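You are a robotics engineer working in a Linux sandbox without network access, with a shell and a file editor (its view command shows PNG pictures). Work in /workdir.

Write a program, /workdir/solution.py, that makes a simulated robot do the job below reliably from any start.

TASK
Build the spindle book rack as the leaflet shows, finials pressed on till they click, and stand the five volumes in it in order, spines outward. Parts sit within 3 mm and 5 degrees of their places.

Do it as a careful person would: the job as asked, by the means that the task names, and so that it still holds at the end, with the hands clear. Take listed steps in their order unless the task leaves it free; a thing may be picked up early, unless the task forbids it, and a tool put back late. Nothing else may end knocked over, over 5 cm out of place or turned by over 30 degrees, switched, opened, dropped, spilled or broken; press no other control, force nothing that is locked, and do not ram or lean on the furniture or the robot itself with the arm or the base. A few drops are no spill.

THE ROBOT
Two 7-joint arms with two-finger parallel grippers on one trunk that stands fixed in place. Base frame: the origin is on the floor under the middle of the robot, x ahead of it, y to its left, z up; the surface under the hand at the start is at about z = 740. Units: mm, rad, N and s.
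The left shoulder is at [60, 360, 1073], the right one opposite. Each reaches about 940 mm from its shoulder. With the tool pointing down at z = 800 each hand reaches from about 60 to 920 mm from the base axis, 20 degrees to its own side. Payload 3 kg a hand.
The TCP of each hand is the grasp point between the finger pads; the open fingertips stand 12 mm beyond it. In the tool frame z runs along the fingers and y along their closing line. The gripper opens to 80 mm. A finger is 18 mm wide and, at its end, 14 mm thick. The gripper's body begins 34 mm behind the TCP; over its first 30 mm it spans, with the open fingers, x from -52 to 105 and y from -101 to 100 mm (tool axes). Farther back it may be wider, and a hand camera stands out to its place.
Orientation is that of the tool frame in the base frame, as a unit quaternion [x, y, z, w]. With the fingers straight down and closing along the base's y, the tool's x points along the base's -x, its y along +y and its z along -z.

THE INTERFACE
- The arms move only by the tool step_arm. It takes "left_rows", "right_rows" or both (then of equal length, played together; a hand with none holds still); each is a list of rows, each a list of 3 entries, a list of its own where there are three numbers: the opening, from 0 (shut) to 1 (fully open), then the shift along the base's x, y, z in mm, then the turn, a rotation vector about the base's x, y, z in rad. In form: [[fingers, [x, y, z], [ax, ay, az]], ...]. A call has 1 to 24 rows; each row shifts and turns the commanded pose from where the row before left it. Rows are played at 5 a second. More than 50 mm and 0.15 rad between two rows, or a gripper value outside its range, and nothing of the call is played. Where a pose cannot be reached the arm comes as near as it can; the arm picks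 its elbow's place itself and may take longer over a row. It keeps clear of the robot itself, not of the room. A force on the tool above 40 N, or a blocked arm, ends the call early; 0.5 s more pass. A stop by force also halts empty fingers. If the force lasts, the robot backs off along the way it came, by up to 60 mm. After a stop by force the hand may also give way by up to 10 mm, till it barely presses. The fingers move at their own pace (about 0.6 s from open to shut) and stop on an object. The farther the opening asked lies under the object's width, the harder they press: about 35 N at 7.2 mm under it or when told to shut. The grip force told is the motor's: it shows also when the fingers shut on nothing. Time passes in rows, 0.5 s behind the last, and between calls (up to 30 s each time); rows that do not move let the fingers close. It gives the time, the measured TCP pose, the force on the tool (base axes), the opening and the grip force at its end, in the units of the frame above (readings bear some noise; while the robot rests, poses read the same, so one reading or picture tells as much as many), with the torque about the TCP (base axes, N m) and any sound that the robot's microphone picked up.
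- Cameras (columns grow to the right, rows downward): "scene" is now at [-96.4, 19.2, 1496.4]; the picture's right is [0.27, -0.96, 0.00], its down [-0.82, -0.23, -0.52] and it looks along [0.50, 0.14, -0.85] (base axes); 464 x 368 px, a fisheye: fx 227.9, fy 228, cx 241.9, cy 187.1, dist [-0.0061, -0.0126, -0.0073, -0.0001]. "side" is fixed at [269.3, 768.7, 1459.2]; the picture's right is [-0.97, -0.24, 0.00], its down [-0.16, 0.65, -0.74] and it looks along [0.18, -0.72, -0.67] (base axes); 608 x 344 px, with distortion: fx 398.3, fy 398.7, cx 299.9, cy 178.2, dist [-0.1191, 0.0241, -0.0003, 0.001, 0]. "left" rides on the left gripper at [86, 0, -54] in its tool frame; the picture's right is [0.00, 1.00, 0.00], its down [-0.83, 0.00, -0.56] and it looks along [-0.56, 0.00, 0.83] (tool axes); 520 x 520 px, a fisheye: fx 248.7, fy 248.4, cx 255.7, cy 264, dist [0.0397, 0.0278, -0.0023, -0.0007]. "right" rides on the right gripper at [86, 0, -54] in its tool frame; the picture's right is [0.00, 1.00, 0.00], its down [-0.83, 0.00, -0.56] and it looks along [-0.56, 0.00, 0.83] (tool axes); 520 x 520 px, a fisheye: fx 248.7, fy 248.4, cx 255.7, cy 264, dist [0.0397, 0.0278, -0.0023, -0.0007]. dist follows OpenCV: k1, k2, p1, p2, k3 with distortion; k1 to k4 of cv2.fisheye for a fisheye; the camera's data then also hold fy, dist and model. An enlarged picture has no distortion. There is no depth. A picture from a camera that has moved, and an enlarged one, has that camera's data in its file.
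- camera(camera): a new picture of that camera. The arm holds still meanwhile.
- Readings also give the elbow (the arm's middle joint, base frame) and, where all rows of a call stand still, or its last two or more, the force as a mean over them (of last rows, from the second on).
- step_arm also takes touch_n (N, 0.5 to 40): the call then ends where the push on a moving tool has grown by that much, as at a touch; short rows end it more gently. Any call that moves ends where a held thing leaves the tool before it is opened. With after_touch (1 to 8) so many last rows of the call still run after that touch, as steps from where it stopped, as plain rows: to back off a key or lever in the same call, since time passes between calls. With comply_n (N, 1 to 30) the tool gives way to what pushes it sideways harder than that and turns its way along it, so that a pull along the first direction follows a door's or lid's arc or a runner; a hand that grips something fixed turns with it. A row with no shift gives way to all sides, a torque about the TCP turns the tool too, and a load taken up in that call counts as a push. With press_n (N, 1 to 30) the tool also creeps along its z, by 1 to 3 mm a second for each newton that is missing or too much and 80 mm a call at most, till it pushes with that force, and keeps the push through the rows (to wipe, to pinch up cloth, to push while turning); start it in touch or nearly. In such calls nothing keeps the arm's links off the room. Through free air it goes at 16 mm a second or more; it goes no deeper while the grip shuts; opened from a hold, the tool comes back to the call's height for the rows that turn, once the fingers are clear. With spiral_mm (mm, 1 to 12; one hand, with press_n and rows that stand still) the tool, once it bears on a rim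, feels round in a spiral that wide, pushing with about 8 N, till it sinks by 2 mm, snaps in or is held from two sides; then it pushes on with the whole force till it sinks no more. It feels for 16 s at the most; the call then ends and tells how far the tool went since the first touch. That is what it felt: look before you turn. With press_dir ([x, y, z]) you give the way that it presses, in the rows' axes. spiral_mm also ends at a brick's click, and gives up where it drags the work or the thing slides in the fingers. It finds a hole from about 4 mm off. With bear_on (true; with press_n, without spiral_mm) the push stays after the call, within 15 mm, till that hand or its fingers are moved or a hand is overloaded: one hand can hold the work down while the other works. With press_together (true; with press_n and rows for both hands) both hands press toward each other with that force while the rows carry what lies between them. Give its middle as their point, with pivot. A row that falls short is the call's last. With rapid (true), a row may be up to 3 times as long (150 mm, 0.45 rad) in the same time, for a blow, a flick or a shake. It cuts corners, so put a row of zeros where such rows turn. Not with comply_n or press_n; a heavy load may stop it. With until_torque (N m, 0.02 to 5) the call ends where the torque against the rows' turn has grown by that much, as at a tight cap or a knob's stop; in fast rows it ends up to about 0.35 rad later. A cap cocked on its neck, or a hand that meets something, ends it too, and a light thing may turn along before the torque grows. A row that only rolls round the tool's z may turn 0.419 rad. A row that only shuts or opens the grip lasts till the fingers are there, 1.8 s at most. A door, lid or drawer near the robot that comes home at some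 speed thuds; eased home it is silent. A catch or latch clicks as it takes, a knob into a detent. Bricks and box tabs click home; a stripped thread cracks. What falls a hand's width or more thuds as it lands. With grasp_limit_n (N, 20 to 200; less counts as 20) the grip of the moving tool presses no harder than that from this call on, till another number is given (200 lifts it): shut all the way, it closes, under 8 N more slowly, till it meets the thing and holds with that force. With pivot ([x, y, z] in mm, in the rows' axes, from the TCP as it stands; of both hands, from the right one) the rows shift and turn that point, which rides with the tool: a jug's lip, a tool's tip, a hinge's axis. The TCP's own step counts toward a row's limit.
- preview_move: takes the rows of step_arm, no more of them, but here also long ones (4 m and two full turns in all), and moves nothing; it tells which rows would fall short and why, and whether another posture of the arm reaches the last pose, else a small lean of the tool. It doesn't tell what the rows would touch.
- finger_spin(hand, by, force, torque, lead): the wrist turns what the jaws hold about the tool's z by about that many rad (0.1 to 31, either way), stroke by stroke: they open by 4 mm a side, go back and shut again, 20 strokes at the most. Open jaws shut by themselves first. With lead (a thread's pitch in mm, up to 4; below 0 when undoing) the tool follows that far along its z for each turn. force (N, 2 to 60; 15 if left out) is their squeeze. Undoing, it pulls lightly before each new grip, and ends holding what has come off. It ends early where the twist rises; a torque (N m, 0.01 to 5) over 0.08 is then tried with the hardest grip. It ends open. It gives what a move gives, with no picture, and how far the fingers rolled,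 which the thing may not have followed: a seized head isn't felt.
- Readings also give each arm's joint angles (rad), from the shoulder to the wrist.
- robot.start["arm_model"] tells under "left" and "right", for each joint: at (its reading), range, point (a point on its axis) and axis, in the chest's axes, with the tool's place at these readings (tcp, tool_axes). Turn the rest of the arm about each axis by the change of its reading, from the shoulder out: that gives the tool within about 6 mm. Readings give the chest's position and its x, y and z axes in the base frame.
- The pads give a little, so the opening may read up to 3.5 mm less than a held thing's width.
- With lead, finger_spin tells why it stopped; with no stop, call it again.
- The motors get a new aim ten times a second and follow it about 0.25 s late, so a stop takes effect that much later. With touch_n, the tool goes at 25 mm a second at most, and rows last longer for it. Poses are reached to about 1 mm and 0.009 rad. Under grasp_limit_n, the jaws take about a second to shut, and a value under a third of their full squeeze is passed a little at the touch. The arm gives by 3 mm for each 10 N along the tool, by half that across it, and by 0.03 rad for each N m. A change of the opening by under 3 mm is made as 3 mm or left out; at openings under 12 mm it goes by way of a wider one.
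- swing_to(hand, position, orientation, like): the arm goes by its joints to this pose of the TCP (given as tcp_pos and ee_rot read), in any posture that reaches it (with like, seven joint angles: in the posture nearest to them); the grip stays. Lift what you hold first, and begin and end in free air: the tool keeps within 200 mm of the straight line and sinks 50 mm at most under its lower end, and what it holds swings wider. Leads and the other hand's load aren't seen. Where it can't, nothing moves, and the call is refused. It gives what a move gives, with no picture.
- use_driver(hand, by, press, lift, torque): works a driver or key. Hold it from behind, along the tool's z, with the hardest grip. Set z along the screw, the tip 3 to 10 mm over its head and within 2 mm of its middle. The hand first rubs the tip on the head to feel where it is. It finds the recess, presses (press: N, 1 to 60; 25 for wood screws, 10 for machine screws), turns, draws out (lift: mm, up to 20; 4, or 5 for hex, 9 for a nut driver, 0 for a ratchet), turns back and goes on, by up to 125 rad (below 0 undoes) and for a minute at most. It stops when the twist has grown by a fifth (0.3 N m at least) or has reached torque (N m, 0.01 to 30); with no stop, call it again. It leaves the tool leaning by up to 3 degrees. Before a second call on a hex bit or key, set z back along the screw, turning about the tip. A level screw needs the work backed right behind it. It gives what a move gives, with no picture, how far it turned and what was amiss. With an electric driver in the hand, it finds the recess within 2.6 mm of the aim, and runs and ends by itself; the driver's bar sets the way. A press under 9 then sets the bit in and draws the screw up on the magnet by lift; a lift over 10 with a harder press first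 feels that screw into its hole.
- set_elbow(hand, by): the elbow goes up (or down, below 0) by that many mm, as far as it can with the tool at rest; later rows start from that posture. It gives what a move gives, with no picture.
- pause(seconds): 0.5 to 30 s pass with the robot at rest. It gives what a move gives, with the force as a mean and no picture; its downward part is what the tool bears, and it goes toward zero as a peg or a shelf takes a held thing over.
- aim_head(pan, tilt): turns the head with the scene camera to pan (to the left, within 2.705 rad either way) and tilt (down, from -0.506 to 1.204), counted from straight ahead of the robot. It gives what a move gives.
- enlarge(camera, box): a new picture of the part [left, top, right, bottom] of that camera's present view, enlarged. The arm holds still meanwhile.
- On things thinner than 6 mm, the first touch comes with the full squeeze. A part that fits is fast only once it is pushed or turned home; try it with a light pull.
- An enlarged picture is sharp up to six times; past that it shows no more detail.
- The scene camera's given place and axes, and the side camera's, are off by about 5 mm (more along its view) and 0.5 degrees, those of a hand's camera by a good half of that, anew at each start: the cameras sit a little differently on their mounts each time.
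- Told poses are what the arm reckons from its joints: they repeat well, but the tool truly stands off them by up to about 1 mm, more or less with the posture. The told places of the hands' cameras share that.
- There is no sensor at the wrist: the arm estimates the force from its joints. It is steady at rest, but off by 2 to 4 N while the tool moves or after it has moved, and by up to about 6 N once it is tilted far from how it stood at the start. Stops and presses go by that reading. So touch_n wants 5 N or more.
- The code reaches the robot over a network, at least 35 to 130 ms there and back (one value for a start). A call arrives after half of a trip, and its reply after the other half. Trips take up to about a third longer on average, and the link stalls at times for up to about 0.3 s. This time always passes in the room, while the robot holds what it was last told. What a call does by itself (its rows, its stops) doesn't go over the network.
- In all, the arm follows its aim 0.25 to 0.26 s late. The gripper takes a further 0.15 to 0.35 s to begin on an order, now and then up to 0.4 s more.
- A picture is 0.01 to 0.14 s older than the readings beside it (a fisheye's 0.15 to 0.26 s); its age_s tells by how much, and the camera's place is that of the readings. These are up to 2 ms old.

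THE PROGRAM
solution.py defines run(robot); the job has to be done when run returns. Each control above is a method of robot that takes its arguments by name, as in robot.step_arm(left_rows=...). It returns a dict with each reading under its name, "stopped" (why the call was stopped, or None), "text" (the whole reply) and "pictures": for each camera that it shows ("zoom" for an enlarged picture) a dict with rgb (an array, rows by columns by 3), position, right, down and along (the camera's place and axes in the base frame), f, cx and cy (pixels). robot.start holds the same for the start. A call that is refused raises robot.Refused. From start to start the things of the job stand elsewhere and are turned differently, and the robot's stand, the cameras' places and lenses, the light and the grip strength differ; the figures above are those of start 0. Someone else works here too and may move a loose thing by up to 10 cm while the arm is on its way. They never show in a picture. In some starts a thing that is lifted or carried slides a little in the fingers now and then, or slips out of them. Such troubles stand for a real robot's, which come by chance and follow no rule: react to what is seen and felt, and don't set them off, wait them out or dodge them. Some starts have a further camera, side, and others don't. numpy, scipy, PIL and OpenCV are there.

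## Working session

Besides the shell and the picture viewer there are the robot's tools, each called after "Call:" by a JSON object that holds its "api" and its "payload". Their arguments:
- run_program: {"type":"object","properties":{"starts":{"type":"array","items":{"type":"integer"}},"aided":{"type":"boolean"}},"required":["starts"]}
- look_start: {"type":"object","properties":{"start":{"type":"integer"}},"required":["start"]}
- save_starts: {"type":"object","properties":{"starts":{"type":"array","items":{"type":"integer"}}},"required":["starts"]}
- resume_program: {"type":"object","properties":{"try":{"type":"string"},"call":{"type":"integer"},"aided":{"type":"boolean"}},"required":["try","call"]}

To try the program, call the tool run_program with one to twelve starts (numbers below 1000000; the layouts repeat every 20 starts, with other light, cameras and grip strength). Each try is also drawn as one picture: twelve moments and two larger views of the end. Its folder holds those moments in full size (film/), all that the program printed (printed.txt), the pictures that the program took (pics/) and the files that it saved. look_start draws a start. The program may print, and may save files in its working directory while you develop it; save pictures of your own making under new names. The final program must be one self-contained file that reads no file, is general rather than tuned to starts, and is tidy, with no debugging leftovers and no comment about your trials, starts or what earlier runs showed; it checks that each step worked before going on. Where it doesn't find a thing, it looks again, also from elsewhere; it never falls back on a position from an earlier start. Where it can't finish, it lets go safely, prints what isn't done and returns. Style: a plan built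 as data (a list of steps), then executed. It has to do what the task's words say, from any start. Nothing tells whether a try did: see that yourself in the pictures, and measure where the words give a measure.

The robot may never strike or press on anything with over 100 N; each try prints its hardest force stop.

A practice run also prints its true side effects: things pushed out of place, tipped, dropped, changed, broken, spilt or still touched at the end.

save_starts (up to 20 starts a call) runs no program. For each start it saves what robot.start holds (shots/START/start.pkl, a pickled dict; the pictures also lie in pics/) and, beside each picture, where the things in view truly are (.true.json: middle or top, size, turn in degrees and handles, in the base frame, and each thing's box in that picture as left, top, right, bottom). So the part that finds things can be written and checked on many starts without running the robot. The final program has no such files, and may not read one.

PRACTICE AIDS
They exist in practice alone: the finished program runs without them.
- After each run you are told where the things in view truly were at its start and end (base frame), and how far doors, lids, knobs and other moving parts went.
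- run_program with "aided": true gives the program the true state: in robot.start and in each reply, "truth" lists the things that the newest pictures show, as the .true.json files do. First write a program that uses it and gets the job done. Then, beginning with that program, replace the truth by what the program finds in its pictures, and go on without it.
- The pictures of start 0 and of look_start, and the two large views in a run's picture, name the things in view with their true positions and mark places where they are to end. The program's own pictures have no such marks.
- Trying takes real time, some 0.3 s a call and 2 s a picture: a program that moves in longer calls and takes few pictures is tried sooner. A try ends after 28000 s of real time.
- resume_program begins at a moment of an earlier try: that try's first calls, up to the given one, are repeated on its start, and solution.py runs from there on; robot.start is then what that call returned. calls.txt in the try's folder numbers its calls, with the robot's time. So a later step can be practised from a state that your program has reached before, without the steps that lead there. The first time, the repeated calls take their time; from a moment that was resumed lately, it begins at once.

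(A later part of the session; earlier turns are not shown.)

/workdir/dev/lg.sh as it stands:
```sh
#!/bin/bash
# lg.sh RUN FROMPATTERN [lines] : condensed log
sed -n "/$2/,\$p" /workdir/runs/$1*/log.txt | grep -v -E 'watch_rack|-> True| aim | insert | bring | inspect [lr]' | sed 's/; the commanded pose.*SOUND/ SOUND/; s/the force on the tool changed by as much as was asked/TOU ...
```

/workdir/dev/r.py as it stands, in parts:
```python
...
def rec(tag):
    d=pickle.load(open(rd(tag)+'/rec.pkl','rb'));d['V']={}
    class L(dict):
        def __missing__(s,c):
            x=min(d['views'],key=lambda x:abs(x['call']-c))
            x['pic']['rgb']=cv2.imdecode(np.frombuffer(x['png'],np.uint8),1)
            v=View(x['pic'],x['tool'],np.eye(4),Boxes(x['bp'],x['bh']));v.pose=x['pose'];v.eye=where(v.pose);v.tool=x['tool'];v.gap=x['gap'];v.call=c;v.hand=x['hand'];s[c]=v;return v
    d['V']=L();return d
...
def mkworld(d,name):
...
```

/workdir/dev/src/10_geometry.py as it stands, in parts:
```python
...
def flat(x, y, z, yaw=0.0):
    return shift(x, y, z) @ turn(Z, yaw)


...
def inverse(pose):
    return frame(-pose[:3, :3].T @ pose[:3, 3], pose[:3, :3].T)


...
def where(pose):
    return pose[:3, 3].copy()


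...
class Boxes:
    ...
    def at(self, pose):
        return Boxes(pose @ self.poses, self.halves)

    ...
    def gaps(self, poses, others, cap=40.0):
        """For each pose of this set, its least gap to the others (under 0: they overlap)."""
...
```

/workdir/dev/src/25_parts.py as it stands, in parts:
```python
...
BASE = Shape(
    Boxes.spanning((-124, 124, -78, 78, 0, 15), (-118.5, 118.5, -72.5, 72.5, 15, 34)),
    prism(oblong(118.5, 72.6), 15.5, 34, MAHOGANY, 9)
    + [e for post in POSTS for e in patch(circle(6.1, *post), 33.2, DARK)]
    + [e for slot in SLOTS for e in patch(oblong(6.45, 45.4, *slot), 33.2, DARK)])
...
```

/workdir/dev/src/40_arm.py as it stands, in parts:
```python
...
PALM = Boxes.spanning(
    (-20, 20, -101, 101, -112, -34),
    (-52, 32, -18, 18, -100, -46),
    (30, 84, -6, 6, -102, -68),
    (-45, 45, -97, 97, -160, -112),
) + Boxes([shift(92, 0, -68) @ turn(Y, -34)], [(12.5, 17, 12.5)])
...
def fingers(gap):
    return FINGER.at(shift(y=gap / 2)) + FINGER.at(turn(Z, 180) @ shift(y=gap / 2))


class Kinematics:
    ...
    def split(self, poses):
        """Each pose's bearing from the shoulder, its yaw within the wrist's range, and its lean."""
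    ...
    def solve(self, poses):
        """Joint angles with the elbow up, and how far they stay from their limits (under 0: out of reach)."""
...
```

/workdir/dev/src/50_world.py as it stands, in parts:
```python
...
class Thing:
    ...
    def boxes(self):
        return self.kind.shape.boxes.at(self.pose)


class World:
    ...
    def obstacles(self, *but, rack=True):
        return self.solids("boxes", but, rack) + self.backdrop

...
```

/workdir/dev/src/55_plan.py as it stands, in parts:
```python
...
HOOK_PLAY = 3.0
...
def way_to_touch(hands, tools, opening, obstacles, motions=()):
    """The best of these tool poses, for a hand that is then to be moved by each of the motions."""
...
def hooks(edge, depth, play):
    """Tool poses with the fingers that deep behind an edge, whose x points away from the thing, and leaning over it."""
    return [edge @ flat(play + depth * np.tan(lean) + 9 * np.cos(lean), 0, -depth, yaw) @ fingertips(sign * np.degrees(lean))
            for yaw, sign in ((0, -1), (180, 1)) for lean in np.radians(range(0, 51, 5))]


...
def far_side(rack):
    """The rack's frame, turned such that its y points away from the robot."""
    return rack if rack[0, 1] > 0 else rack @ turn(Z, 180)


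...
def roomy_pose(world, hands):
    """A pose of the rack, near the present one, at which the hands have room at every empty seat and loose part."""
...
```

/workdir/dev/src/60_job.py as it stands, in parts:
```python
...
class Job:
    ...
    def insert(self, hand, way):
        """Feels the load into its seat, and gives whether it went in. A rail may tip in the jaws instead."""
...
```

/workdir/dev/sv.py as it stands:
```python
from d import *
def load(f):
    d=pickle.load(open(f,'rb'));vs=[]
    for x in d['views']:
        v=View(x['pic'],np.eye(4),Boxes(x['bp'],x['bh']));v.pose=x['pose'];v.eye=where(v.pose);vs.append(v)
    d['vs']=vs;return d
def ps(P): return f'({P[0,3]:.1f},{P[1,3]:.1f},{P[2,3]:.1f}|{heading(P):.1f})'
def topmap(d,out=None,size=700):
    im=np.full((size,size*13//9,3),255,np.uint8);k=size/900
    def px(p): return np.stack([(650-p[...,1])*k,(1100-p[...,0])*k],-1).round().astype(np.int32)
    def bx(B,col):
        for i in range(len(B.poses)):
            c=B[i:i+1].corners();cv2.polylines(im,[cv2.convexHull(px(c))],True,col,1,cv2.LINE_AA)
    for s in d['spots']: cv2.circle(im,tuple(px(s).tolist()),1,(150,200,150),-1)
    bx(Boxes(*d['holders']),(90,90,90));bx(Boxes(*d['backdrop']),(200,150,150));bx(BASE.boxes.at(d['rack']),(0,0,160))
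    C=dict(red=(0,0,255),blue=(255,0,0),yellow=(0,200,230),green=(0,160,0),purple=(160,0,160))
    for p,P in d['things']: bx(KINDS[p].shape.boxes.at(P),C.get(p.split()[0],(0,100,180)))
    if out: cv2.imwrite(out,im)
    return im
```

```bash
cd /workdir && dev/lg.sh 046_start242 'install back rail' 120 170; grep -n -A3 '^ *12[3-6] ' runs/046_start211/calls.txt | cut -c1-400 | head -20
```

```text
#392 install back rail
 #392 grasp long rail(505.1,-25.6,740.0|88.5) Way[left c6.2 [505.0, -26.0, 754.0] yaw-92 lean[0.0, 0.0] rel0.0]
  resting @402 s0.71 d[-1.5, 0.8, 0.8] r[0.0, 0.0, -0.1]
  -> None gap16.9 
   load @411 s0.68 d[-0.7, -0.1, -0.9] r[0.0, 0.1, 0.1] T[0.2, -1.9, 0.2] y-0 t0
   re_rack @411 s0.58 d[-2.9, 1.4, 0.2] r[0.0, 0.0, 0.3] T[-0.6, -1.8, -0.2] y-0 t0
  -> Way[left c4.4 [753.0, 133.0, 853.0] yaw-90 lean[0.0, 0.0] rel6]  
  load @415 s0.66 d[0.8, 0.2, 0.6] r[0.0, 0.5, -0.2] T[0.3, -0.5, -0.6] y1 t0
  load @418 s0.68 d[-0.1, -0.1, -0.1] r[0.1, -0.1, 0.1] T[0.4, -1.0, -0.8] y1 t0
  re_rack @418 s0.53 d[-0.1, 0.3, 0.4] r[0.0, 0.0, 0.1] T[-1.0, -1.8, -0.4] y-1 t0
  load @421 s0.67 d[0.0, 0.0, -0.0] r[0.1, 0.0, -0.1] T[-0.1, -0.8, -0.3] y1 t0
  re_rack @421 s0.55 d[0.2, 0.1, 0.4] r[0.0, 0.0, -0.0] T[-1.1, -1.7, -0.4] y-1 t0
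  load @425 s0.68 d[0.2, 0.1, 0.8] r[0.0, -0.5, 0.1] T[-0.2, -0.4, -1.3] y0 t0
  re_rack @429 s0.52 d[-0.1, -0.4, 0.2] r[0.0, 0.0, -0.1] T[-0.7, -1.9, -0.2] y-0 t0
  inspect @429 s0.68 d[1.5, 0.3, 10.7] r[2.7, -1.0, -0.5] T[-0.7, -2.2, -0.2] y-0 t0
  -> (1.5,0.3,10.7|-0.5)  
 #429 press back rail
   re_rack @435 s0.52 d[1.2, -1.9, -0.5] r[0.0, 0.0, -0.5] T[-0.7, -1.9, -0.2] y-0 t0
   nd_rack @435 s0.52 d[-1.4, 0.7, -0.7] r[0.0, 0.0, 0.5]
   re_rack @438 s0.53 d[-0.3, 0.1, -0.5] r[0.0, 0.0, 0.1] T[1.2, -0.8, 0.5] y0 t0
   inspect @438 s0.60 d[-0.2, -0.5, 0.4] r[-0.0, -0.0, 0.0] T[1.2, -0.8, 0.5] y0 t0
   -> (-0.2,-0.5,0.4|0.0)  
   #440 step_arm {'touch_n': 12} STOP stopped in row 16 (left hand): TOUCH SOUND None 
   re_rack @443 s0.53 d[0.2, 0.1, -0.4] r[0.0, 0.0, -0.1] T[1.1, -0.6, 0.4] y0 t0
   inspect @443 s0.59 d[-0.3, -0.3, 0.4] r[-0.0, -0.0, 0.1] T[1.1, -0.6, 0.4] y0 t0
   -> (-0.3,-0.3,0.4|0.1)  
  -> (-0.3,-0.3,0.4|0.1)  
#443 install left rail
 #443 grasp short rail(456.5,-10.7,740.0|-88.9) Way[left c8.7 [457.0, -11.0, 754.0] yaw-89 lean[0.0, 0.0] rel0.0]
  resting @449 s0.88 d[-1.7, 1.1, -0.3] r[0.0, 0.0, 0.1]
  -> None gap17.2 
   load @458 s0.75 d[-0.8, -0.3, -1.5] r[0.0, 0.2, 0.2] T[1.2, 0.4, 0.2] y1 t3
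   re_rack @458 s0.54 d[0.5, -1.0, -0.8] r[0.0, 0.0, -0.1] T[1.1, -0.6, 0.4] y0 t0
   nd_rack @458 s0.55 d[-2.0, -1.2, -1.1] r[0.0, 0.0, -1.8]
  -> Way[left c7.6 [697.0, 237.0, 857.0] yaw0 lean[0.0, -0.0] rel11]  
  load @462 s0.75 d[-0.2, 0.0, 0.3] r[0.1, 0.2, -0.3] T[2.2, -0.3, -0.5] y1 t2
  load @465 s0.78 d[0.2, -0.1, -0.1] r[0.0, -0.1, -0.0] T[1.8, 0.0, -0.5] y0 t2
  load @468 s0.79 d[0.2, 0.1, -0.2] r[0.1, -0.1, 0.1] T[1.6, 0.3, -0.3] y1 t3
  re_rack @468 s0.49 d[0.0, 0.1, -0.6] r[0.0, 0.0, 0.1] T[1.7, -0.0, 0.6] y0 t0
  load @471 s0.78 d[-0.2, -0.0, 0.2] r[0.0, 0.1, -0.0] T[1.6, 0.5, -0.5] y0 t2
  re_rack @471 s0.46 d[-0.0, -0.1, -0.6] r[0.0, 0.0, -0.0] T[1.8, 0.0, 0.6] y0 t0
  load @475 s0.79 d[-0.2, 0.1, 0.1] r[0.0, 0.0, -0.0] T[1.6, 0.2, -0.2] y1 t2
  re_rack @479 s0.52 d[-0.0, 0.1, -0.3] r[0.0, 0.0, -0.2] T[2.1, -0.1, 0.3] y0 t0
  inspect @479 s0.57 d[0.0, -0.2, 0.5] r[0.0, 0.1, -0.0] T[1.8, 0.4, 0.3] y0 t0
  -> (0.0,-0.2,0.5|-0.0)  
#479 install right rail
 #479 grasp short rail(493.4,234.4,740.0|97.8) Way[right c4.2 [493.0, 234.0, 754.0] yaw98 lean[0.0, 0.0] rel0.0]
   #484 lift_elbow left (159.8,719.8,1020.6|-105.0) q [-0.7, -0.6, -0.6] -> [-0.8, -0.5, -0.5] plan [-1.3, -0.5, 0.0] 0.7
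  resting @490 s0.94 d[-0.4, -0.7, -0.6] r[0.0, 0.0, 0.1]
  -> None gap17.1 
   load @499 s0.79 d[-0.5, 0.1, -1.0] r[0.0, 0.0, -0.0] T[0.8, 0.4, 0.5] y0 t0
   re_rack @499 s0.62 d[0.8, 1.1, -1.2] r[0.0, 0.0, 0.3] T[0.9, 0.7, 1.2] y-0 t0
  -> Way[right c2.3 [695.0, 34.0, 847.0] yaw-0 lean[-0.0, 0.0] rel1]  
  load @503 s0.79 d[0.4, 0.0, -0.2] r[-0.0, -0.1, 0.1] T[1.2, 0.5, 0.7] y1 t0
  load @506 s0.78 d[-0.1, 0.0, 0.1] r[0.0, -0.1, 0.1] T[1.3, -0.0, 0.8] y-0 t1
  load @509 s0.79 d[0.2, 0.0, -0.2] r[0.0, -0.0, -0.1] T[1.1, -0.0, 1.3] y0 t0
  re_rack @509 s0.56 d[-0.1, 0.4, -1.1] r[0.0, 0.0, -0.1] T[0.9, 0.4, 1.1] y-0 t0
  load @512 s0.77 d[0.1, -0.1, -0.1] r[0.0, -0.1, -0.1] T[0.4, 0.2, 0.5] y0 t1
  re_rack @512 s0.55 d[0.2, -0.0, -1.0] r[0.0, 0.0, 0.0] T[0.8, 0.4, 1.0] y-0 t0
  load @516 s0.59 d[-0.4, 0.3, 0.4] r[0.0, 0.0, 0.0] T[0.7, 0.2, 0.8] y1 t0
  re_rack @520 s0.58 d[0.1, -0.1, -1.0] r[0.0, 0.0, 0.2] T[1.1, 0.5, 1.0] y-0 t0
  inspect @520 s0.63 d[0.1, 0.4, 0.1] r[0.0, 0.3, 0.3] T[0.6, 1.0, 1.0] y-0 t0
  -> (0.1,0.4,0.1|0.3)  
#520 install back left finial
 #520 grasp finial(573.7,150.8,749.0|-140.4) Way[left c6.8 [558.0, 138.0, 756.0] yaw-140 lean[-0.0, 54.0] rel0.0]
   #525 lift_elbow right (159.6,-720.8,1019.6|104.8) q [-0.6, -0.6, -0.7] -> [-1.1, -0.5, -0.2] plan [-1.3, -0.5, 0.0] 1.0
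  resting @531 s0.75 d[0.1, 0.1, 1.1] r[-0.3, 0.0, 0.0]
  resting @531 s0.75 d[0.1, 0.1, 1.3] r[-0.2, 0.0, 0.0]
  resting @531 s0.31 d[0.1, -0.0, 2.0] r[-3.1, 0.0, 0.2]
  _finial @531 s0.75 d[0.1, 0.1, 1.3] r[-0.2, 0.0, 0.0]
  -> None gap17.4 
   #537 step_arm {} STOP stopped in row 4 (left hand): the held thing left the tool SOUND None 
  !! the left hand was stopped on its way
 !! the left hand was stopped on its way
#537 recover 0
 #538 search finial(572.1,149.5,853.0|-136.6) 110
  #556 find_fallen (.,.)
   -> M(538.2,104.2,748.4|-103.7) s0.53t88 M(534.7,91.0,745.1|90.4) s0.30t85 M(686.8,116.2,841.9|-178.7) s0.28t85  
   #565 lift_elbow right (472.5,90.6,1009.7|180.0) q [0.0, 0.4, 0.9] -> [0.1, 0.3, 0.7] plan [0.8, 0.2, 0.0] 0.3
   #568 swing_back right (472.5,90.3,1009.7|180.0) q [0.1, 0.3, 0.7] -> [0.8, 0.2, 0.0] plan [0.8, 0.2, -0.0] 0.3
  search @580 s0.41 d[2.7, 0.9, 1.6] r[-4.0, -4.2, 0.0]
  search @597 s0.23 d[-5.2, -0.2, -1.0] r[5.5, 2.3, -0.0]
 #597 look_round
   #627 lift_elbow right (160.5,-719.8,1019.6|105.1) q [-0.5, -0.7, -0.8] -> [-0.8, -0.5, -0.4] plan [-1.3, -0.5, 0.0] 0.5
#644 install back left finial
 #644 detour finial(556.2,-62.6,749.0|34.1) back left finial
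  -> (Way[left c2.0 [573.0, -51.0, 754.0] yaw34 lean[-0.0, -0.0] rel0.0],Way[left c1.5 [500.0, 225.0, 754.0] yaw-90 lean[0.0, -0.0] rel0.0])  
 #644 relocate finial(556.2,-62.6,749.0|34.1) Way[left c2.0 [573.0, -51.0, 754.0] yaw34 lean[-0.0, -0.0] rel0.0] Way[left c1.5 [500.0, 225.0, 754.0] yaw-90 lean[0.0, -0.0
  #644 grasp finial(556.2,-62.6,749.0|34.1) Way[left c2.0 [573.0, -51.0, 754.0] yaw34 lean[-0.0, -0.0] rel0.0]
   resting @650 s0.63 d[0.0, 0.8, 0.1] r[1.2, 0.0, -0.1]
   resting @650 s0.48 d[-0.1, 0.0, -1.5] r[0.8, 0.0, -0.0]
   resting @650 s0.33 d[0.1, -1.3, 1.7] r[-4.9, -0.0, 0.3]
   _finial @650 s0.63 d[0.0, 0.8, 0.1] r[1.2, 0.0, -0.1]
   -> None gap17.6 
  #654 set_down Way[left c1.5 [500.0, 225.0, 754.0] yaw-90 lean[0.0, -0.0] rel0.0]
   load @661 s0.47 d[-0.0, 0.0, 0.0] r[0.0, -0.0, -0.0]
   #662 step_arm {'touch_n': 6} STOP stopped in row 8 (left hand): TOUCH SOUND None 
   resting @666 s0.66 d[0.0, -2.6, 0.3] r[-0.4, 0.0, 0.0]
   resting @666 s0.52 d[-0.1, 0.5, -1.2] r[0.6, 0.0, -0.0]
   resting @666 s0.36 d[1.5, -2.5, 27.8] r[-168.0, -0.0, 8.8]
   _finial @666 s0.66 d[0.0, -2.6, 0.3] r[-0.4, 0.0, 0.0]
 #666 grasp finial(497.4,244.3,749.0|-89.6) Way[left c7.6 [498.0, 224.0, 756.0] yaw-90 lean[-0.0, 54.0] rel0.0]
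   #668 lift_elbow left (499.3,224.7,793.2|90.5) q [-0.3, 0.4, 0.5] -> [-0.1, 0.4, 0.3] plan [0.3, 0.3, -0.0] 0.9
  resting @673 s0.74 d[0.0, -0.2, 0.7] r[-0.4, 0.0, 0.0]
  resting @673 s0.74 d[-0.0, 0.2, -0.4] r[3.9, 0.0, -0.2]
  resting @673 s0.28 d[0.1, 3.6, 2.3] r[43.7, 0.0, -2.3]
  _finial @673 s0.74 d[0.0, -0.2, 0.7] r[-0.4, 0.0, 0.0]
  -> None gap17.4 
   load @683 s0.29 d[0.0, 0.0, 0.0] r[-0.0, 0.0, 0.0]
   re_rack @683 s0.54 d[-0.3, -0.9, -0.5] r[0.0, 0.0, -0.3] T[1.1, 0.5, 1.0] y-0 t0
   nd_rack @683 s0.54 d[-0.3, -0.8, 0.3] r[0.0, 0.0, -0.4]
  -> Way[left c5.9 [748.0, 232.0, 866.0] yaw45 lean[-0.0, -33.0] rel0]  
  load @687 s0.78 d[-0.5, -0.1, -0.1] r[-0.1, 1.5, -0.0]
  load @690 s0.84 d[-0.0, 0.5, -0.0] r[0.0, 0.0, 0.0]
  load @693 s0.77 d[-0.0, -0.3, 0.0] r[0.0, 0.0, 0.0]
  ure_pin @693 s0.73 d[-0.2, 0.6, -0.7] r[0.0, 0.0, 0.0]
  load @696 s0.76 d[-0.0, 0.0, 0.0] r[0.0, 0.0, 0.0]
  ure_pin @696 s0.72 d[-0.1, 0.1, 0.0] r[0.0, 0.0, 0.0]
 #696 push_on left Way[left c5.9 [748.0, 232.0, 866.0] yaw45 lean[-0.0, -33.0] rel0]
   #699 step_arm {'touch_n': 28} STOP None SOUND snap heard: snap
123:123 210.8 s step_arm
124:124 215.9 s step_arm
125:125 217.6 s step_arm
126:126 219.0 s step_arm
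127-127 231.9 s step_arm
128-128 234.7 s step_arm
129-129 235.7 s pause
```

```bash
cd /workdir && sed -n '/#696 push_on/,$p' runs/046_start242/log.txt | head -40 | cut -c1-260; python3 dev/r.py 046_start242 696 704 710 716
```

```text
 #696 push_on left Way[left c5.9 [748.0, 232.0, 866.0] yaw45 lean[-0.0, -33.0] rel0]
   #699 step_arm {'touch_n': 28} STOP None SOUND snap heard: snap
  -> True F[-2.0, -0.1, 24.7] gap17.4 
   #701 OFF left d[6.1, 2.2, 10.5] r[-0.6, 0.1, 0.4] q [0.37, 0.59, -0.15, 1.8, -0.84, 0.6, 1.71] plan [0.28, 0.56, -0.04, 1.79, -0.9, 0.64, 1.74] time_s: 1046.9 left_tcp_pos: [748.6, 233.0, 893.5] left_ee_rot: [-0.359, 0.884, 0.113, 0.278] left_contact_force:
 #701 inspect left back left finial
  re_rack @703 s0.68 d[-0.1, 0.2, -0.9] r[0.0, 0.0, -0.3] T[1.6, -0.5, 0.9] y0 t0
  inspect @703 s0.85 d[-2.3, 2.8, -0.8] r[-0.1, -0.1, 0.0]
  -> (-2.3,2.8,-0.8|0.0)  
 #703 press back left finial
  #706 watch_rack left
   re_rack @708 s0.52 d[-0.2, 1.2, -0.5] r[0.0, 0.0, 0.7] T[1.6, -0.5, 0.9] y0 t0
   nd_rack @708 s0.53 d[-2.8, 0.8, -0.7] r[0.0, 0.0, 0.8]
   -> True  
  #708 inspect left back left finial
   re_rack @710 s0.60 d[0.3, -0.5, 0.4] r[0.0, 0.0, -0.4] T[1.5, -0.7, -0.4] y0 t0
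   inspect @710 s0.68 d[1.3, 1.1, -2.9] r[-2.0, -2.5, 0.0]
   -> (1.3,1.1,-2.9|0.0)  
   #713 OFF left d[2.6, 0.1, 13.0] r[-0.2, 0.8, 0.2] q [-0.18, 0.69, 0.44, 1.54, -0.34, 1.0, 0.1] plan [0.18, 0.62, -0.0, 1.54, -0.0, 0.98, -0.08] time_s: 1063.3 left_tcp_pos: [750.1, 237.8, 914.9] left_ee_rot: [0.129, 0.992, 0.003, -0.007] left_contact_force:
  #713 inspect left back left finial
   re_rack @715 s0.57 d[-0.0, -0.1, 0.5] r[0.0, 0.0, -0.2] T[2.0, -0.9, -0.5] y0 t0
   inspect @715 s0.69 d[0.9, 1.8, -2.4] r[0.1, -1.2, 0.0]
   -> (0.9,1.8,-2.4|-0.0)  
  -> (0.9,1.8,-2.4|-0.0)  
 !! the back left finial does not sit right
#715 recover 1
#716 install back left finial
 #716 grasp finial(754.3,236.2,844.1|-90.3) Way[left c13.6 [749.0, 233.0, 865.0] yaw30 lean[-1.0, -32.0] rel0.0]
  resting @722 s0.86 d[2.3, 0.6, 0.0] r[0.0, 0.0, -1.1]
  -> None gap17.6 
 #726 bring left back left finial
  #727 watch_rack left
   load @729 s0.60 d[-0.0, -0.0, 0.0] r[0.0, -0.0, 0.0]
   re_rack @729 s0.37 d[1.2, -0.1, -0.4] r[0.0, 0.0, 0.1] T[2.0, -0.9, -0.5] y0 t0
   nd_rack @729 s0.37 d[1.2, -0.0, -1.0] r[0.0, 0.0, 0.1]
   load @734 s0.60 d[-0.0, -0.0, 0.0] r[0.0, -0.0, 0.0]
   nd_rack @734 s0.22 d[-1.4, -0.2, -0.5] r[0.0, 0.0, 0.5]
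   load @738 s0.55 d[-0.0, -0.0, 0.0] r[0.0, -0.0, 0.0]
   load @742 s0.55 d[-0.0, 0.0, 0.0] r[-0.0, -0.0, 0.0]
   !! the rack is not to be seen
  !! the rack is not to be seen
```

View /workdir/tmp/o.png

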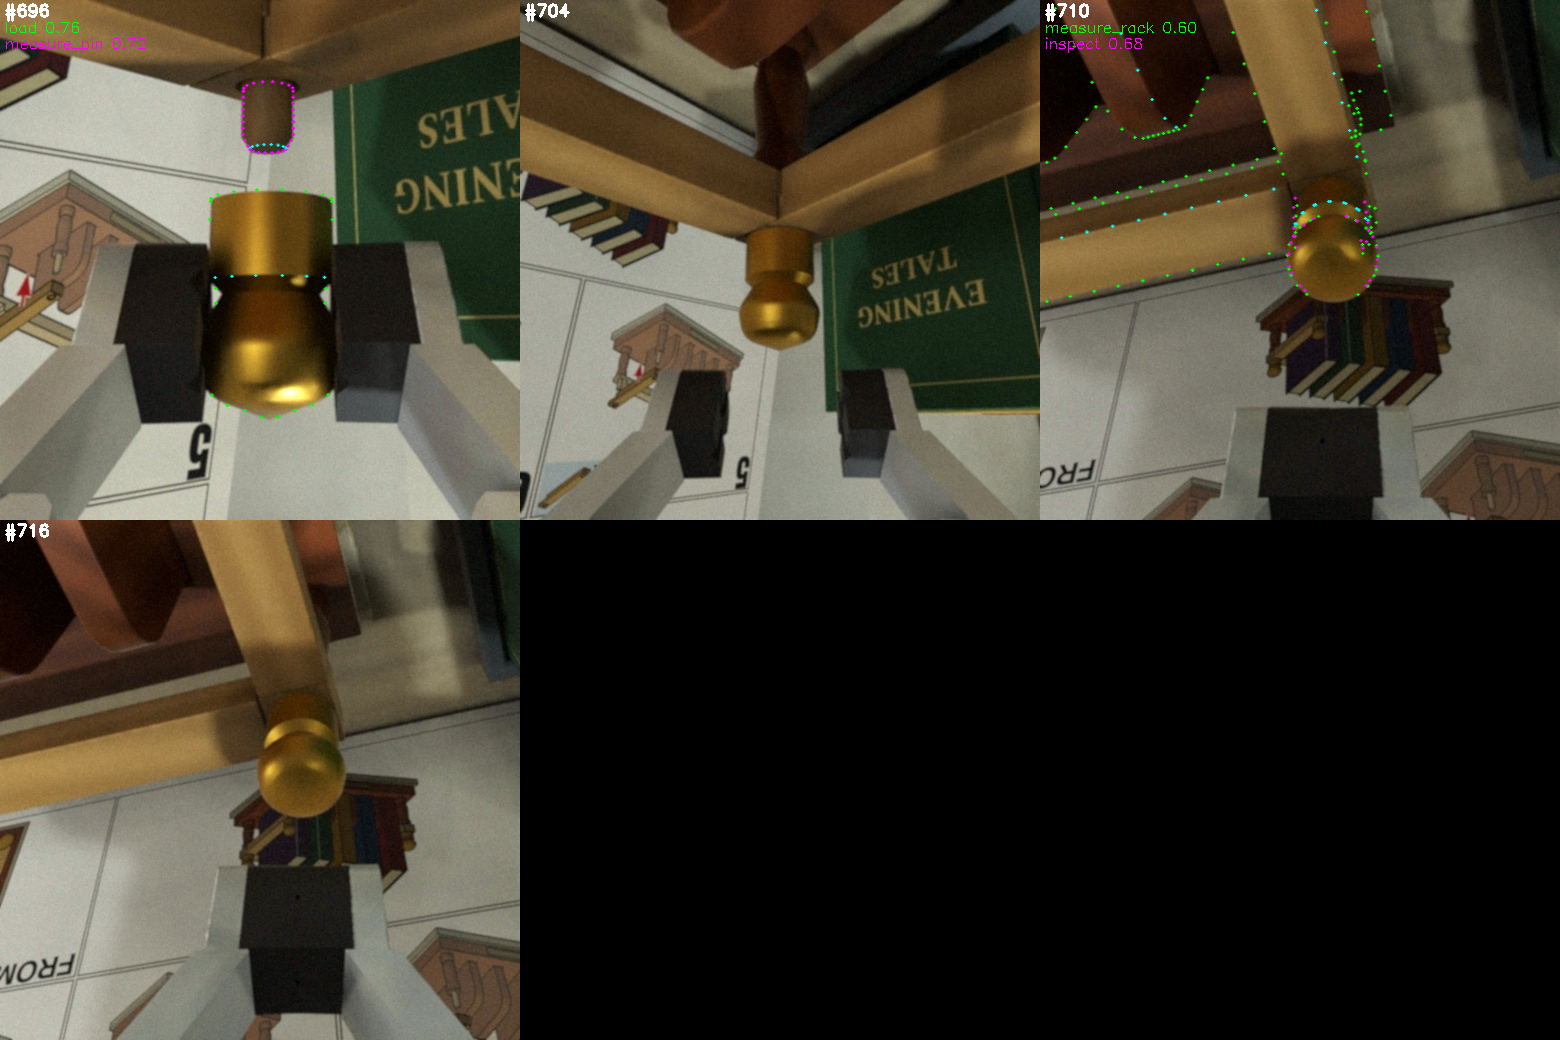

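```bash
cd /workdir && ls runs/046_start211/ runs/046_start211/film; tail -12 runs/046_start211/log.txt | cut -c1-250; dev/lg.sh 046_start208 'install divider 3' 70 200
```

```text
runs/046_start211/:
calls.txt
film
film.png
log.txt
pics
printed.txt
rec.pkl
solution.py

runs/046_start211/film:
00_0s.png
01_18s.png
02_44s.png
03_67s.png
04_85s.png
05_136s.png
06_162s.png
07_216s.png
08_258s.png
09_311s.png
10_419s.png
11_459s.png
FINAL divider 4 [123.8, -2.1, -12.0] 0
FINAL back left spindle [266.0, 37.7, -12.0] 0
FINAL back right spindle [63.0, 37.7, -12.0] 0
FINAL front left spindle [266.0, 149.7, -12.0] 0
FINAL front right spindle [63.0, 149.7, -12.0] 0
FINAL back rail [510.2, -127.8, -92.0] 0
FINAL left rail [97.3, -261.3, -92.0] 0
FINAL right rail [28.2, -186.4, -92.0] 0
FINAL volume 1 [-243.5, 27.0, -28.0] 0
FINAL volume 2 [-172.2, -99.8, -28.0] 0
FINAL volume 3 [-256.1, 32.8, -28.0] 0
FINAL volume 4 [-229.6, 38.5, -28.0] 0
#195 install divider 3
 #195 grasp divider(657.5,-248.1,746.0|92.7) Way[right c4.9 [657.0, -248.0, 811.0] yaw3 lean[0.0, 0.0] rel0.0]
  resting @201 s0.88 d[-1.1, 0.5, 0.7] r[0.0, 0.0, 0.0]
  -> None gap11.5 
   load @210 s0.52 d[0.2, -0.3, -1.0] r[-0.2, -0.1, 0.1] T[0.4, 0.4, 0.6] y0 t0
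   re_rack @210 s0.81 d[0.7, 0.4, 0.0] r[0.0, 0.0, 0.0] T[1.0, 1.3, -0.0] y0 t0
  -> Way[right c3.4 [681.0, 16.0, 828.0] yaw-3 lean[-0.0, -0.0] rel5]  
  load @215 s0.70 d[0.4, 0.2, 0.3] r[0.1, -0.4, -0.0] T[0.2, -0.2, -0.6] y0 t1
  re_rack @215 s0.81 d[-1.0, -0.0, 0.0] r[0.0, 0.0, 0.0] T[1.0, 0.3, -0.0] y0 t0
  load @218 s0.73 d[0.1, -0.1, 0.0] r[-0.0, -0.1, -0.0] T[0.4, 0.1, 0.0] y0 t0
  re_rack @218 s0.78 d[0.1, 0.2, -0.2] r[0.0, 0.0, -0.1] T[0.7, 0.4, 0.2] y0 t0
  load @221 s0.73 d[0.1, -0.0, 0.1] r[-0.0, -0.0, -0.0] T[0.4, 0.0, -0.7] y0 t0
  re_rack @221 s0.79 d[-0.0, -0.0, -0.1] r[0.0, 0.0, -0.1] T[0.7, 0.4, 0.1] y0 t0
  re_rack @227 s0.73 d[0.1, -0.5, 0.1] r[0.0, 0.0, 0.1] T[1.3, 0.4, -0.1] y0 t0
  inspect @227 s0.70 d[0.0, 0.1, 0.5] r[-0.1, 0.0, -0.2] T[1.4, 0.5, -0.1] y-1 t0
  -> (0.0,0.1,0.5|-0.2)  
#227 install divider 4
 #227 grasp divider(655.2,-200.2,746.0|92.7) Way[right c4.8 [655.0, -200.0, 811.0] yaw3 lean[0.0, 0.0] rel0.0]
  resting @233 s0.89 d[-1.1, 0.6, 0.6] r[0.0, 0.0, 0.2]
  -> None gap11.5 
   #239 step_arm {} STOP stopped in row 4 (right hand): the held thing left the tool SOUND None 
  !! the right hand was stopped on its way
 !! the right hand was stopped on its way
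#239 recover 0
 #240 search divider(655.1,-198.8,859.9|-87.1) 110
  #257 find_fallen (.,.)
   -> M(654.4,-199.2,763.8|-89.3) s0.91t91 M(652.6,-123.5,762.2|-115.9) s0.59t89 M(665.0,-123.2,763.1|-77.0) s0.41t89  (6s)
  search @274 s0.81 d[0.8, -0.6, 0.3] r[-0.0, -0.3, 0.3]
#274 install divider 4
 #274 detour divider(655.0,-198.9,763.0|66.7) divider 4
  -> (Way[right c11.9 [654.0, -161.0, 773.0] yaw2 lean[-1.0, -35.0] rel0.0],Way[right c7.5 [491.0, -555.0, 785.0] yaw-150 lean[0.0, 55.0] rel0.0])  
 #274 relocate divider(655.0,-198.9,763.0|66.7) Way[right c11.9 [654.0, -161.0, 773.0] yaw2 lean[-1.0, -35.0] rel0.0] Way[right c7.5 [491.0, -555.0, 785.0] yaw-150 lean[0.0, 55.0] rel0.0]
  #274 grasp divider(655.0,-198.9,763.0|66.7) Way[right c11.9 [654.0, -161.0, 773.0] yaw2 lean[-1.0, -35.0] rel0.0]
   resting @280 s0.81 d[1.0, 0.8, 0.9] r[0.5, -0.0, 0.0]
   -> None gap75.4 
  #284 set_down Way[right c7.5 [491.0, -555.0, 785.0] yaw-150 lean[0.0, 55.0] rel0.0]
   #285 lift_elbow right (653.5,-159.3,796.8|-178.8) q [1.0, 0.9, -0.8] -> [0.9, 0.8, -0.6] plan [0.7, 0.7, -0.2] 0.2
   load @292 s0.94 d[2.9, -3.1, 0.2] r[0.0, -0.2, -1.9] T[0.9, 0.8, 0.3] y0 t90
   #293 step_arm {'touch_n': 6} STOP stopped in row 10 (right hand): TOUCH SOUND None 
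   resting @297 s0.89 d[2.1, -0.3, 0.3] r[0.0, 0.3, 0.0]
 #297 grasp divider(483.0,-516.3,784.7|30.3) Way[right c7.7 [516.0, -573.0, 785.0] yaw-60 lean[-0.0, 75.0] rel0.0]
   #299 lift_elbow right (488.3,-557.0,826.9|30.4) q [1.1, -1.1, -1.9] -> [2.1, -0.3, -2.8] plan [-0.7, 0.3, 0.0] 0.7
   #302 swing_back right (488.0,-557.2,957.5|30.3) q [1.8, 0.1, -2.5] -> [-0.4, -0.1, -0.2] plan [-0.6, -0.1, -0.0] 0.5
  resting @307 s0.14 d[1.0, -0.0, -3.5] r[-0.0, 1.4, -0.0]
  !! the divider is not where it was
 !! the divider is not where it was
#307 recover 1
 #307 search divider(483.0,-516.3,784.7|-149.7) 150
  #325 find_fallen (.,.)
   -> M(509.3,-514.8,753.5|76.4) s0.80t93 M(573.1,-554.7,749.3|91.6) s0.59t85 M(565.7,-565.9,748.6|82.3) s0.33t86  (7s)
  search @342 s0.78 d[-0.3, 0.4, -0.3] r[-0.1, -1.0, -0.7]
#342 install divider 4
 #342 detour divider(509.3,-514.4,753.9|-108.4) divider 4
  -> (Way[right c2.2 [541.0, -536.0, 763.0] yaw58 lean[2.0, 34.0] rel0.0],Way[right c3.5 [491.0, -555.0, 785.0] yaw30 lean[-0.0, -48.0] rel0.0])  
 #342 relocate divider(509.3,-514.4,753.9|-108.4) Way[right c2.2 [541.0, -536.0, 763.0] yaw58 lean[2.0, 34.0] rel0.0] Way[right c3.5 [491.0, -555.0, 785.0] yaw30 lean[-0.0, -48.0] rel0.0]
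  #342 grasp divider(509.3,-514.4,753.9|-108.4) Way[right c2.2 [541.0, -536.0, 763.0] yaw58 lean[2.0, 34.0] rel0.0]
   resting @348 s0.91 d[-0.2, -0.2, 0.0] r[0.1, -0.0, 0.0]
   -> None gap75.2 
  #352 set_down Way[right c3.5 [491.0, -555.0, 785.0] yaw30 lean[-0.0, -48.0] rel0.0]
   load @359 s0.84 d[0.8, 0.3, 0.2] r[0.2, -0.1, -0.1] T[-1.3, -0.5, 0.4] y0 t90
   #360 step_arm {'touch_n': 6} STOP stopped in row 9 (right hand): TOUCH SOUND None 
   resting @364 s0.94 d[0.0, -0.6, 0.0] r[0.0, -0.5, -0.0]
 #364 grasp divider(481.0,-517.1,784.4|29.5) Way[right c7.7 [514.0, -575.0, 784.0] yaw-60 lean[-0.0, 75.0] rel0.0]
   #367 step_arm {} STOP stopped in row 2 (right hand): the held thing left the tool SOUND None 
  !! the right hand was stopped on its way
 !! the right hand was stopped on its way
#367 recover 2
#367 install divider 4
 #367 grasp divider(481.0,-517.1,784.4|-150.5) Way[right c12.2 [514.0, -575.0, 784.0] yaw-60 lean[-0.0, 60.0] rel0.0]
  resting @374 s0.34 d[1.3, 0.0, 5.6] r[-0.0, 2.3, -0.0]
```

View /workdir/runs/046_start211/film.png

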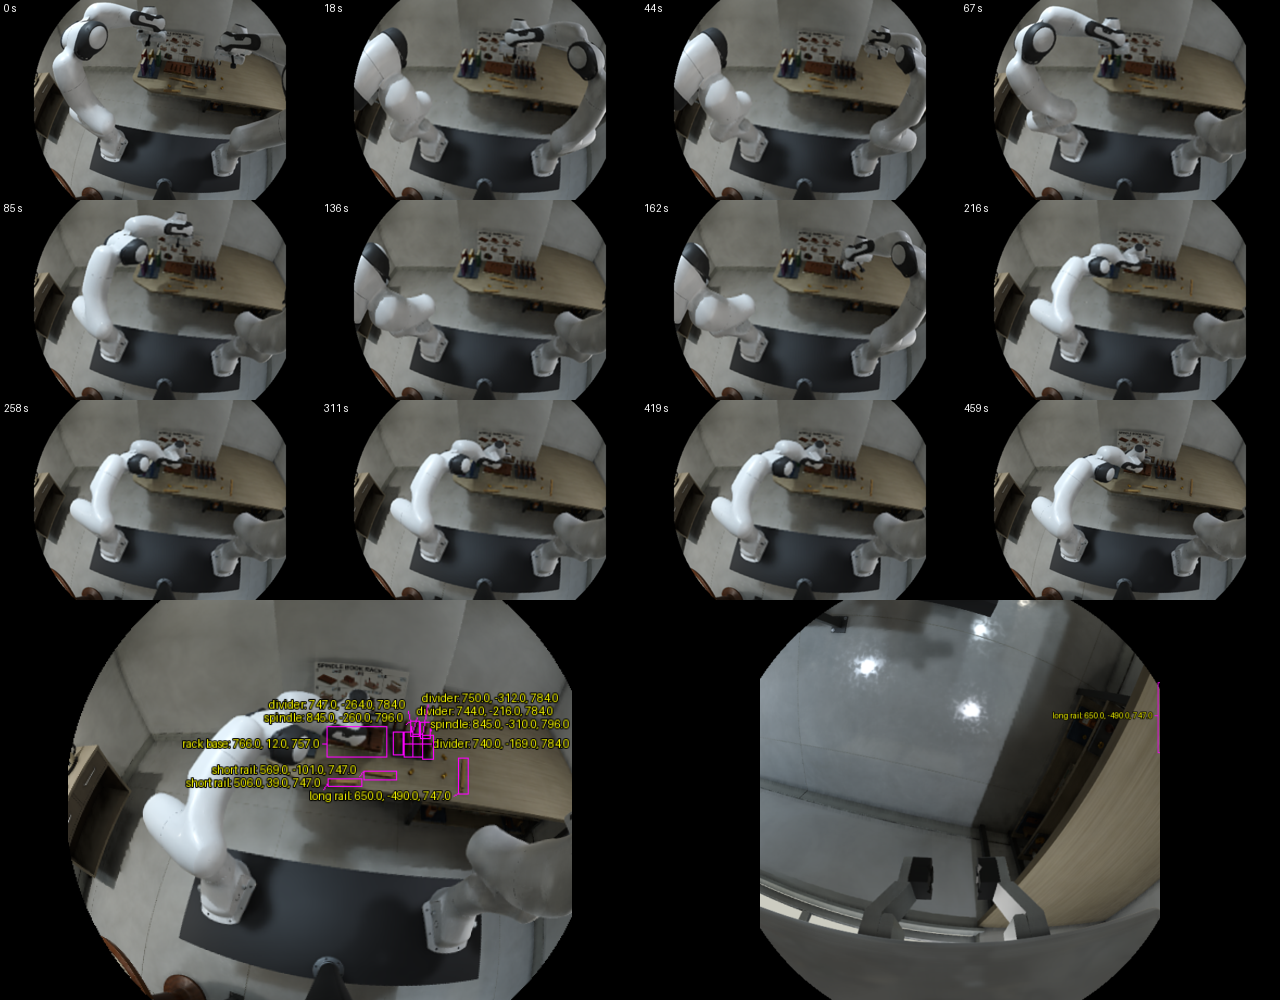

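```bash
cd /workdir/dev && cat > /tmp/a.py <<'E'
import sys;sys.path.insert(0,'/workdir/dev')
from r import *
d=rec('046_start211');W,hands=mkworld(d,'end')
goal=roomy_pose(W,hands)
for depth, play in ((13, HOOK_PLAY), (10, 2), (7, 1.5), (4, 1)):
    tools = hooks(far_side(W.rack) @ flat(0, 72.6, 34, 90), depth, play)
    way = way_to_touch(hands, tools, 80, W.obstacles(BASE), [goal @ inverse(W.rack)])
    print(depth,way.cost)
    if way.cost<np.inf:
        T=way.tool;print(way.hand.name,where(T),way.hand.kinematics.split(T)[1:],where(inverse(W.rack)@T))
        for n,b in(('palm',PALM),('fing',fingers(80))):
            for i in range(len(b.poses)): print(n,i,b[i:i+1].gaps(T,BASE.boxes.at(W.rack)).round(1),b[i:i+1].gaps(T,W.backdrop).round(1))
        print(way.hand.kinematics.solve(T))
        break
print(W.leaflet[:3,3],W.rack[:3,3])
E
python3 /tmp/a.py; cat ../runs/046_start211/log.txt | grep -n STOP | head -3 | cut -c1-400
```

```text
13 10.989762192934082
left [850.57   4.8  775.92] (np.float64(-5.217018301113143), array([-0.  , -0.61, -0.  ])) [-0.   85.19 35.99]
palm 0 [18.4] [39.1]
palm 1 [21.3] [33.5]
palm 2 [9.5] [40.]
palm 3 [40.] [40.]
palm 4 [-11.2] [40.]
fing 0 [2.5] [18.2]
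fing 1 [14.8] [40.]
fing 2 [2.] [31.1]
fing 3 [2.5] [27.3]
fing 4 [14.8] [40.]
fing 5 [2.] [40.]
(array([[ 0.45,  1.32, -0.05,  0.89, -0.42,  0.38,  0.71]]), array([0.27]))
[882.52  18.4  740.41] [765.73  12.54 739.93]
29:   #125 step_arm {'touch_n': 8} STOP stopped in row 5 (left hand): the force on the tool changed by as much as was asked; the commanded pose now lies on the row's line, as far along as the tool got SOUND None 
40:   #134 step_arm {'touch_n': 8} STOP stopped in row 6 (left hand): the force on the tool changed by as much as was asked; the commanded pose now lies on the row's line, as far along as the tool got SOUND None 
51:   #143 step_arm {'touch_n': 8} STOP stopped in row 5 (left hand): the force on the tool changed by as much as was asked; the commanded pose now lies on the row's line, as far along as the tool got SOUND None 
```

```bash
cd /workdir && python3 dev/r.py 046_start208 292 297 307 359 364 374; sed -n '/^#367 install/,$p' runs/046_start208/log.txt | grep -v FINAL | cut -c1-200 | head -60
```

```text
#367 install divider 4
 #367 grasp divider(481.0,-517.1,784.4|-150.5) Way[right c12.2 [514.0, -575.0, 784.0] yaw-60 lean[-0.0, 60.0] rel0.0]
  resting @374 s0.34 d[1.3, 0.0, 5.6] r[-0.0, 2.3, -0.0]
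  !! the divider is not where it was
 !! the divider is not where it was
#374 recover 3
 #374 search divider(481.0,-517.1,784.4|-150.5) 110
   #380 lift_elbow right (440.3,-549.5,1009.9|-179.7) q [0.1, -0.3, -0.6] -> [-0.2, -0.3, -0.3] plan [-0.5, -0.3, 0.0] 0.2
  #392 find_fallen (.,.)
   -> M(460.4,-535.7,750.9|79.0) s0.78t86 M(527.7,-502.1,755.6|170.7) s0.37t81 M(521.1,-512.3,755.2|80.4) s0.36t94  (7s)
  search @409 s0.80 d[0.9, -0.4, 0.0] r[0.1, -0.2, -0.4]
#409 install divider 4
 #409 detour divider(460.6,-536.0,750.0|-104.1) divider 4
  -> (Way[right c2.3 [496.0, -524.0, 763.0] yaw-67 lean[5.0, 54.0] rel0.0],Way[right c3.0 [491.0, -555.0, 785.0] yaw30 lean[-0.0, -42.0] rel0.0])  
 #409 relocate divider(460.6,-536.0,750.0|-104.1) Way[right c2.3 [496.0, -524.0, 763.0] yaw-67 lean[5.0, 54.0] rel0.0] Way[right c3.0 [491.0, -555.0, 785.0] yaw30 lean[-0.0, -42.0] rel0.0]
  #409 grasp divider(460.6,-536.0,750.0|-104.1) Way[right c2.3 [496.0, -524.0, 763.0] yaw-67 lean[5.0, 54.0] rel0.0]
   resting @415 s0.90 d[-0.6, 1.6, 0.5] r[-0.1, 0.0, 0.0]
   -> None gap75.2 
  #419 set_down Way[right c3.0 [491.0, -555.0, 785.0] yaw30 lean[-0.0, -42.0] rel0.0]
   load @426 s0.89 d[1.3, -0.1, -0.1] r[-0.0, 0.0, 0.1] T[-0.9, -0.4, 0.6] y1 t90
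   resting @431 s0.91 d[-1.0, 0.5, -0.2] r[0.0, -0.6, 0.0]
 #431 grasp divider(518.3,-583.5,784.5|30.6) Way[right c9.9 [485.0, -527.0, 784.0] yaw121 lean[-0.0, 75.0] rel0.0]
   #434 step_arm {} STOP stopped in row 2 (right hand): the held thing left the tool; the commanded pose is now the measured one SOUND None 
  !! the right hand was stopped on its way
 !! the right hand was stopped on its way
#434 recover 4
#434 install divider 4
 #434 grasp divider(518.3,-583.5,784.5|30.6) Way[right c14.0 [484.0, -526.0, 784.0] yaw121 lean[-0.0, 60.0] rel0.0]
  resting @441 s0.38 d[-4.7, 0.0, -1.6] r[0.0, -1.4, 0.0]
  !! the divider is not where it was
 !! the divider is not where it was
#441 recover 5
 #441 search divider(518.3,-583.5,784.5|30.6) 190
  #459 find_fallen (.,.)
   -> M(504.0,-603.8,747.8|-161.3) s0.85t94 M(566.3,-562.8,743.1|-161.7) s0.64t83 M(502.2,-555.0,743.3|-62.5) s0.33t47  (8s)
  search @476 s0.76 d[2.8, 0.0, 0.1] r[-0.0, -3.4, -0.7]
#476 install divider 4
 #476 detour divider(503.9,-603.8,745.0|-19.8) divider 4
  -> (Way[right c3.1 [536.0, -583.0, 755.0] yaw123 lean[0.0, 48.0] rel0.0],Way[right c2.7 [525.0, -559.0, 785.0] yaw60 lean[-0.0, -42.0] rel0.0])  
 #476 relocate divider(503.9,-603.8,745.0|-19.8) Way[right c3.1 [536.0, -583.0, 755.0] yaw123 lean[0.0, 48.0] rel0.0] Way[right c2.7 [525.0, -559.0, 785.0] yaw60 lean[-0.0, -42.0] rel0.0]
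  #476 grasp divider(503.9,-603.8,745.0|-19.8) Way[right c3.1 [536.0, -583.0, 755.0] yaw123 lean[0.0, 48.0] rel0.0]
   resting @482 s0.90 d[-0.8, -0.2, 0.6] r[-0.2, 0.0, -0.0]
   -> None gap75.2 
  #486 set_down Way[right c2.7 [525.0, -559.0, 785.0] yaw60 lean[-0.0, -42.0] rel0.0]
   load @493 s0.78 d[0.7, -0.4, 0.2] r[0.1, -0.1, -0.3] T[-0.9, -1.4, 1.0] y-0 t90
   #494 step_arm {'touch_n': 6} STOP stopped in row 9 (right hand): the force on the tool changed by as much as was asked; the commanded pose now lies on the row's line, as far along as the tool got S
   resting @498 s0.92 d[-1.0, -0.4, 0.3] r[0.0, -1.0, -0.0]
 #498 grasp divider(496.9,-532.0,784.6|59.0) Way[right c9.8 [554.0, -567.0, 785.0] yaw-31 lean[-0.0, 60.0] rel0.0]
   #501 step_arm {} STOP stopped in row 3 (right hand): the held thing left the tool; the commanded pose is now the measured one SOUND None 
  !! the right hand was stopped on its way
 !! the right hand was stopped on its way
#501 recover 6
#501 install divider 4
 #501 grasp divider(496.9,-532.0,784.6|-121.0) Way[right c14.8 [554.0, -567.0, 785.0] yaw-31 lean[-0.0, 60.0] rel0.0]
  resting @508 s0.21 d[0.7, 0.0, -1.9] r[0.0, -1.2, 0.0]
  !! the divider is not where it was
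 !! the divider is not where it was
#508 recover 7
 #508 search divider(496.9,-532.0,784.6|-121.0) 150
   #519 lift_elbow right (558.7,-662.3,1010.1|179.9) q [-0.0, 0.2, -0.6] -> [-0.0, 0.2, -0.6] plan [-0.5, 0.2, 0.0] 0.0
```

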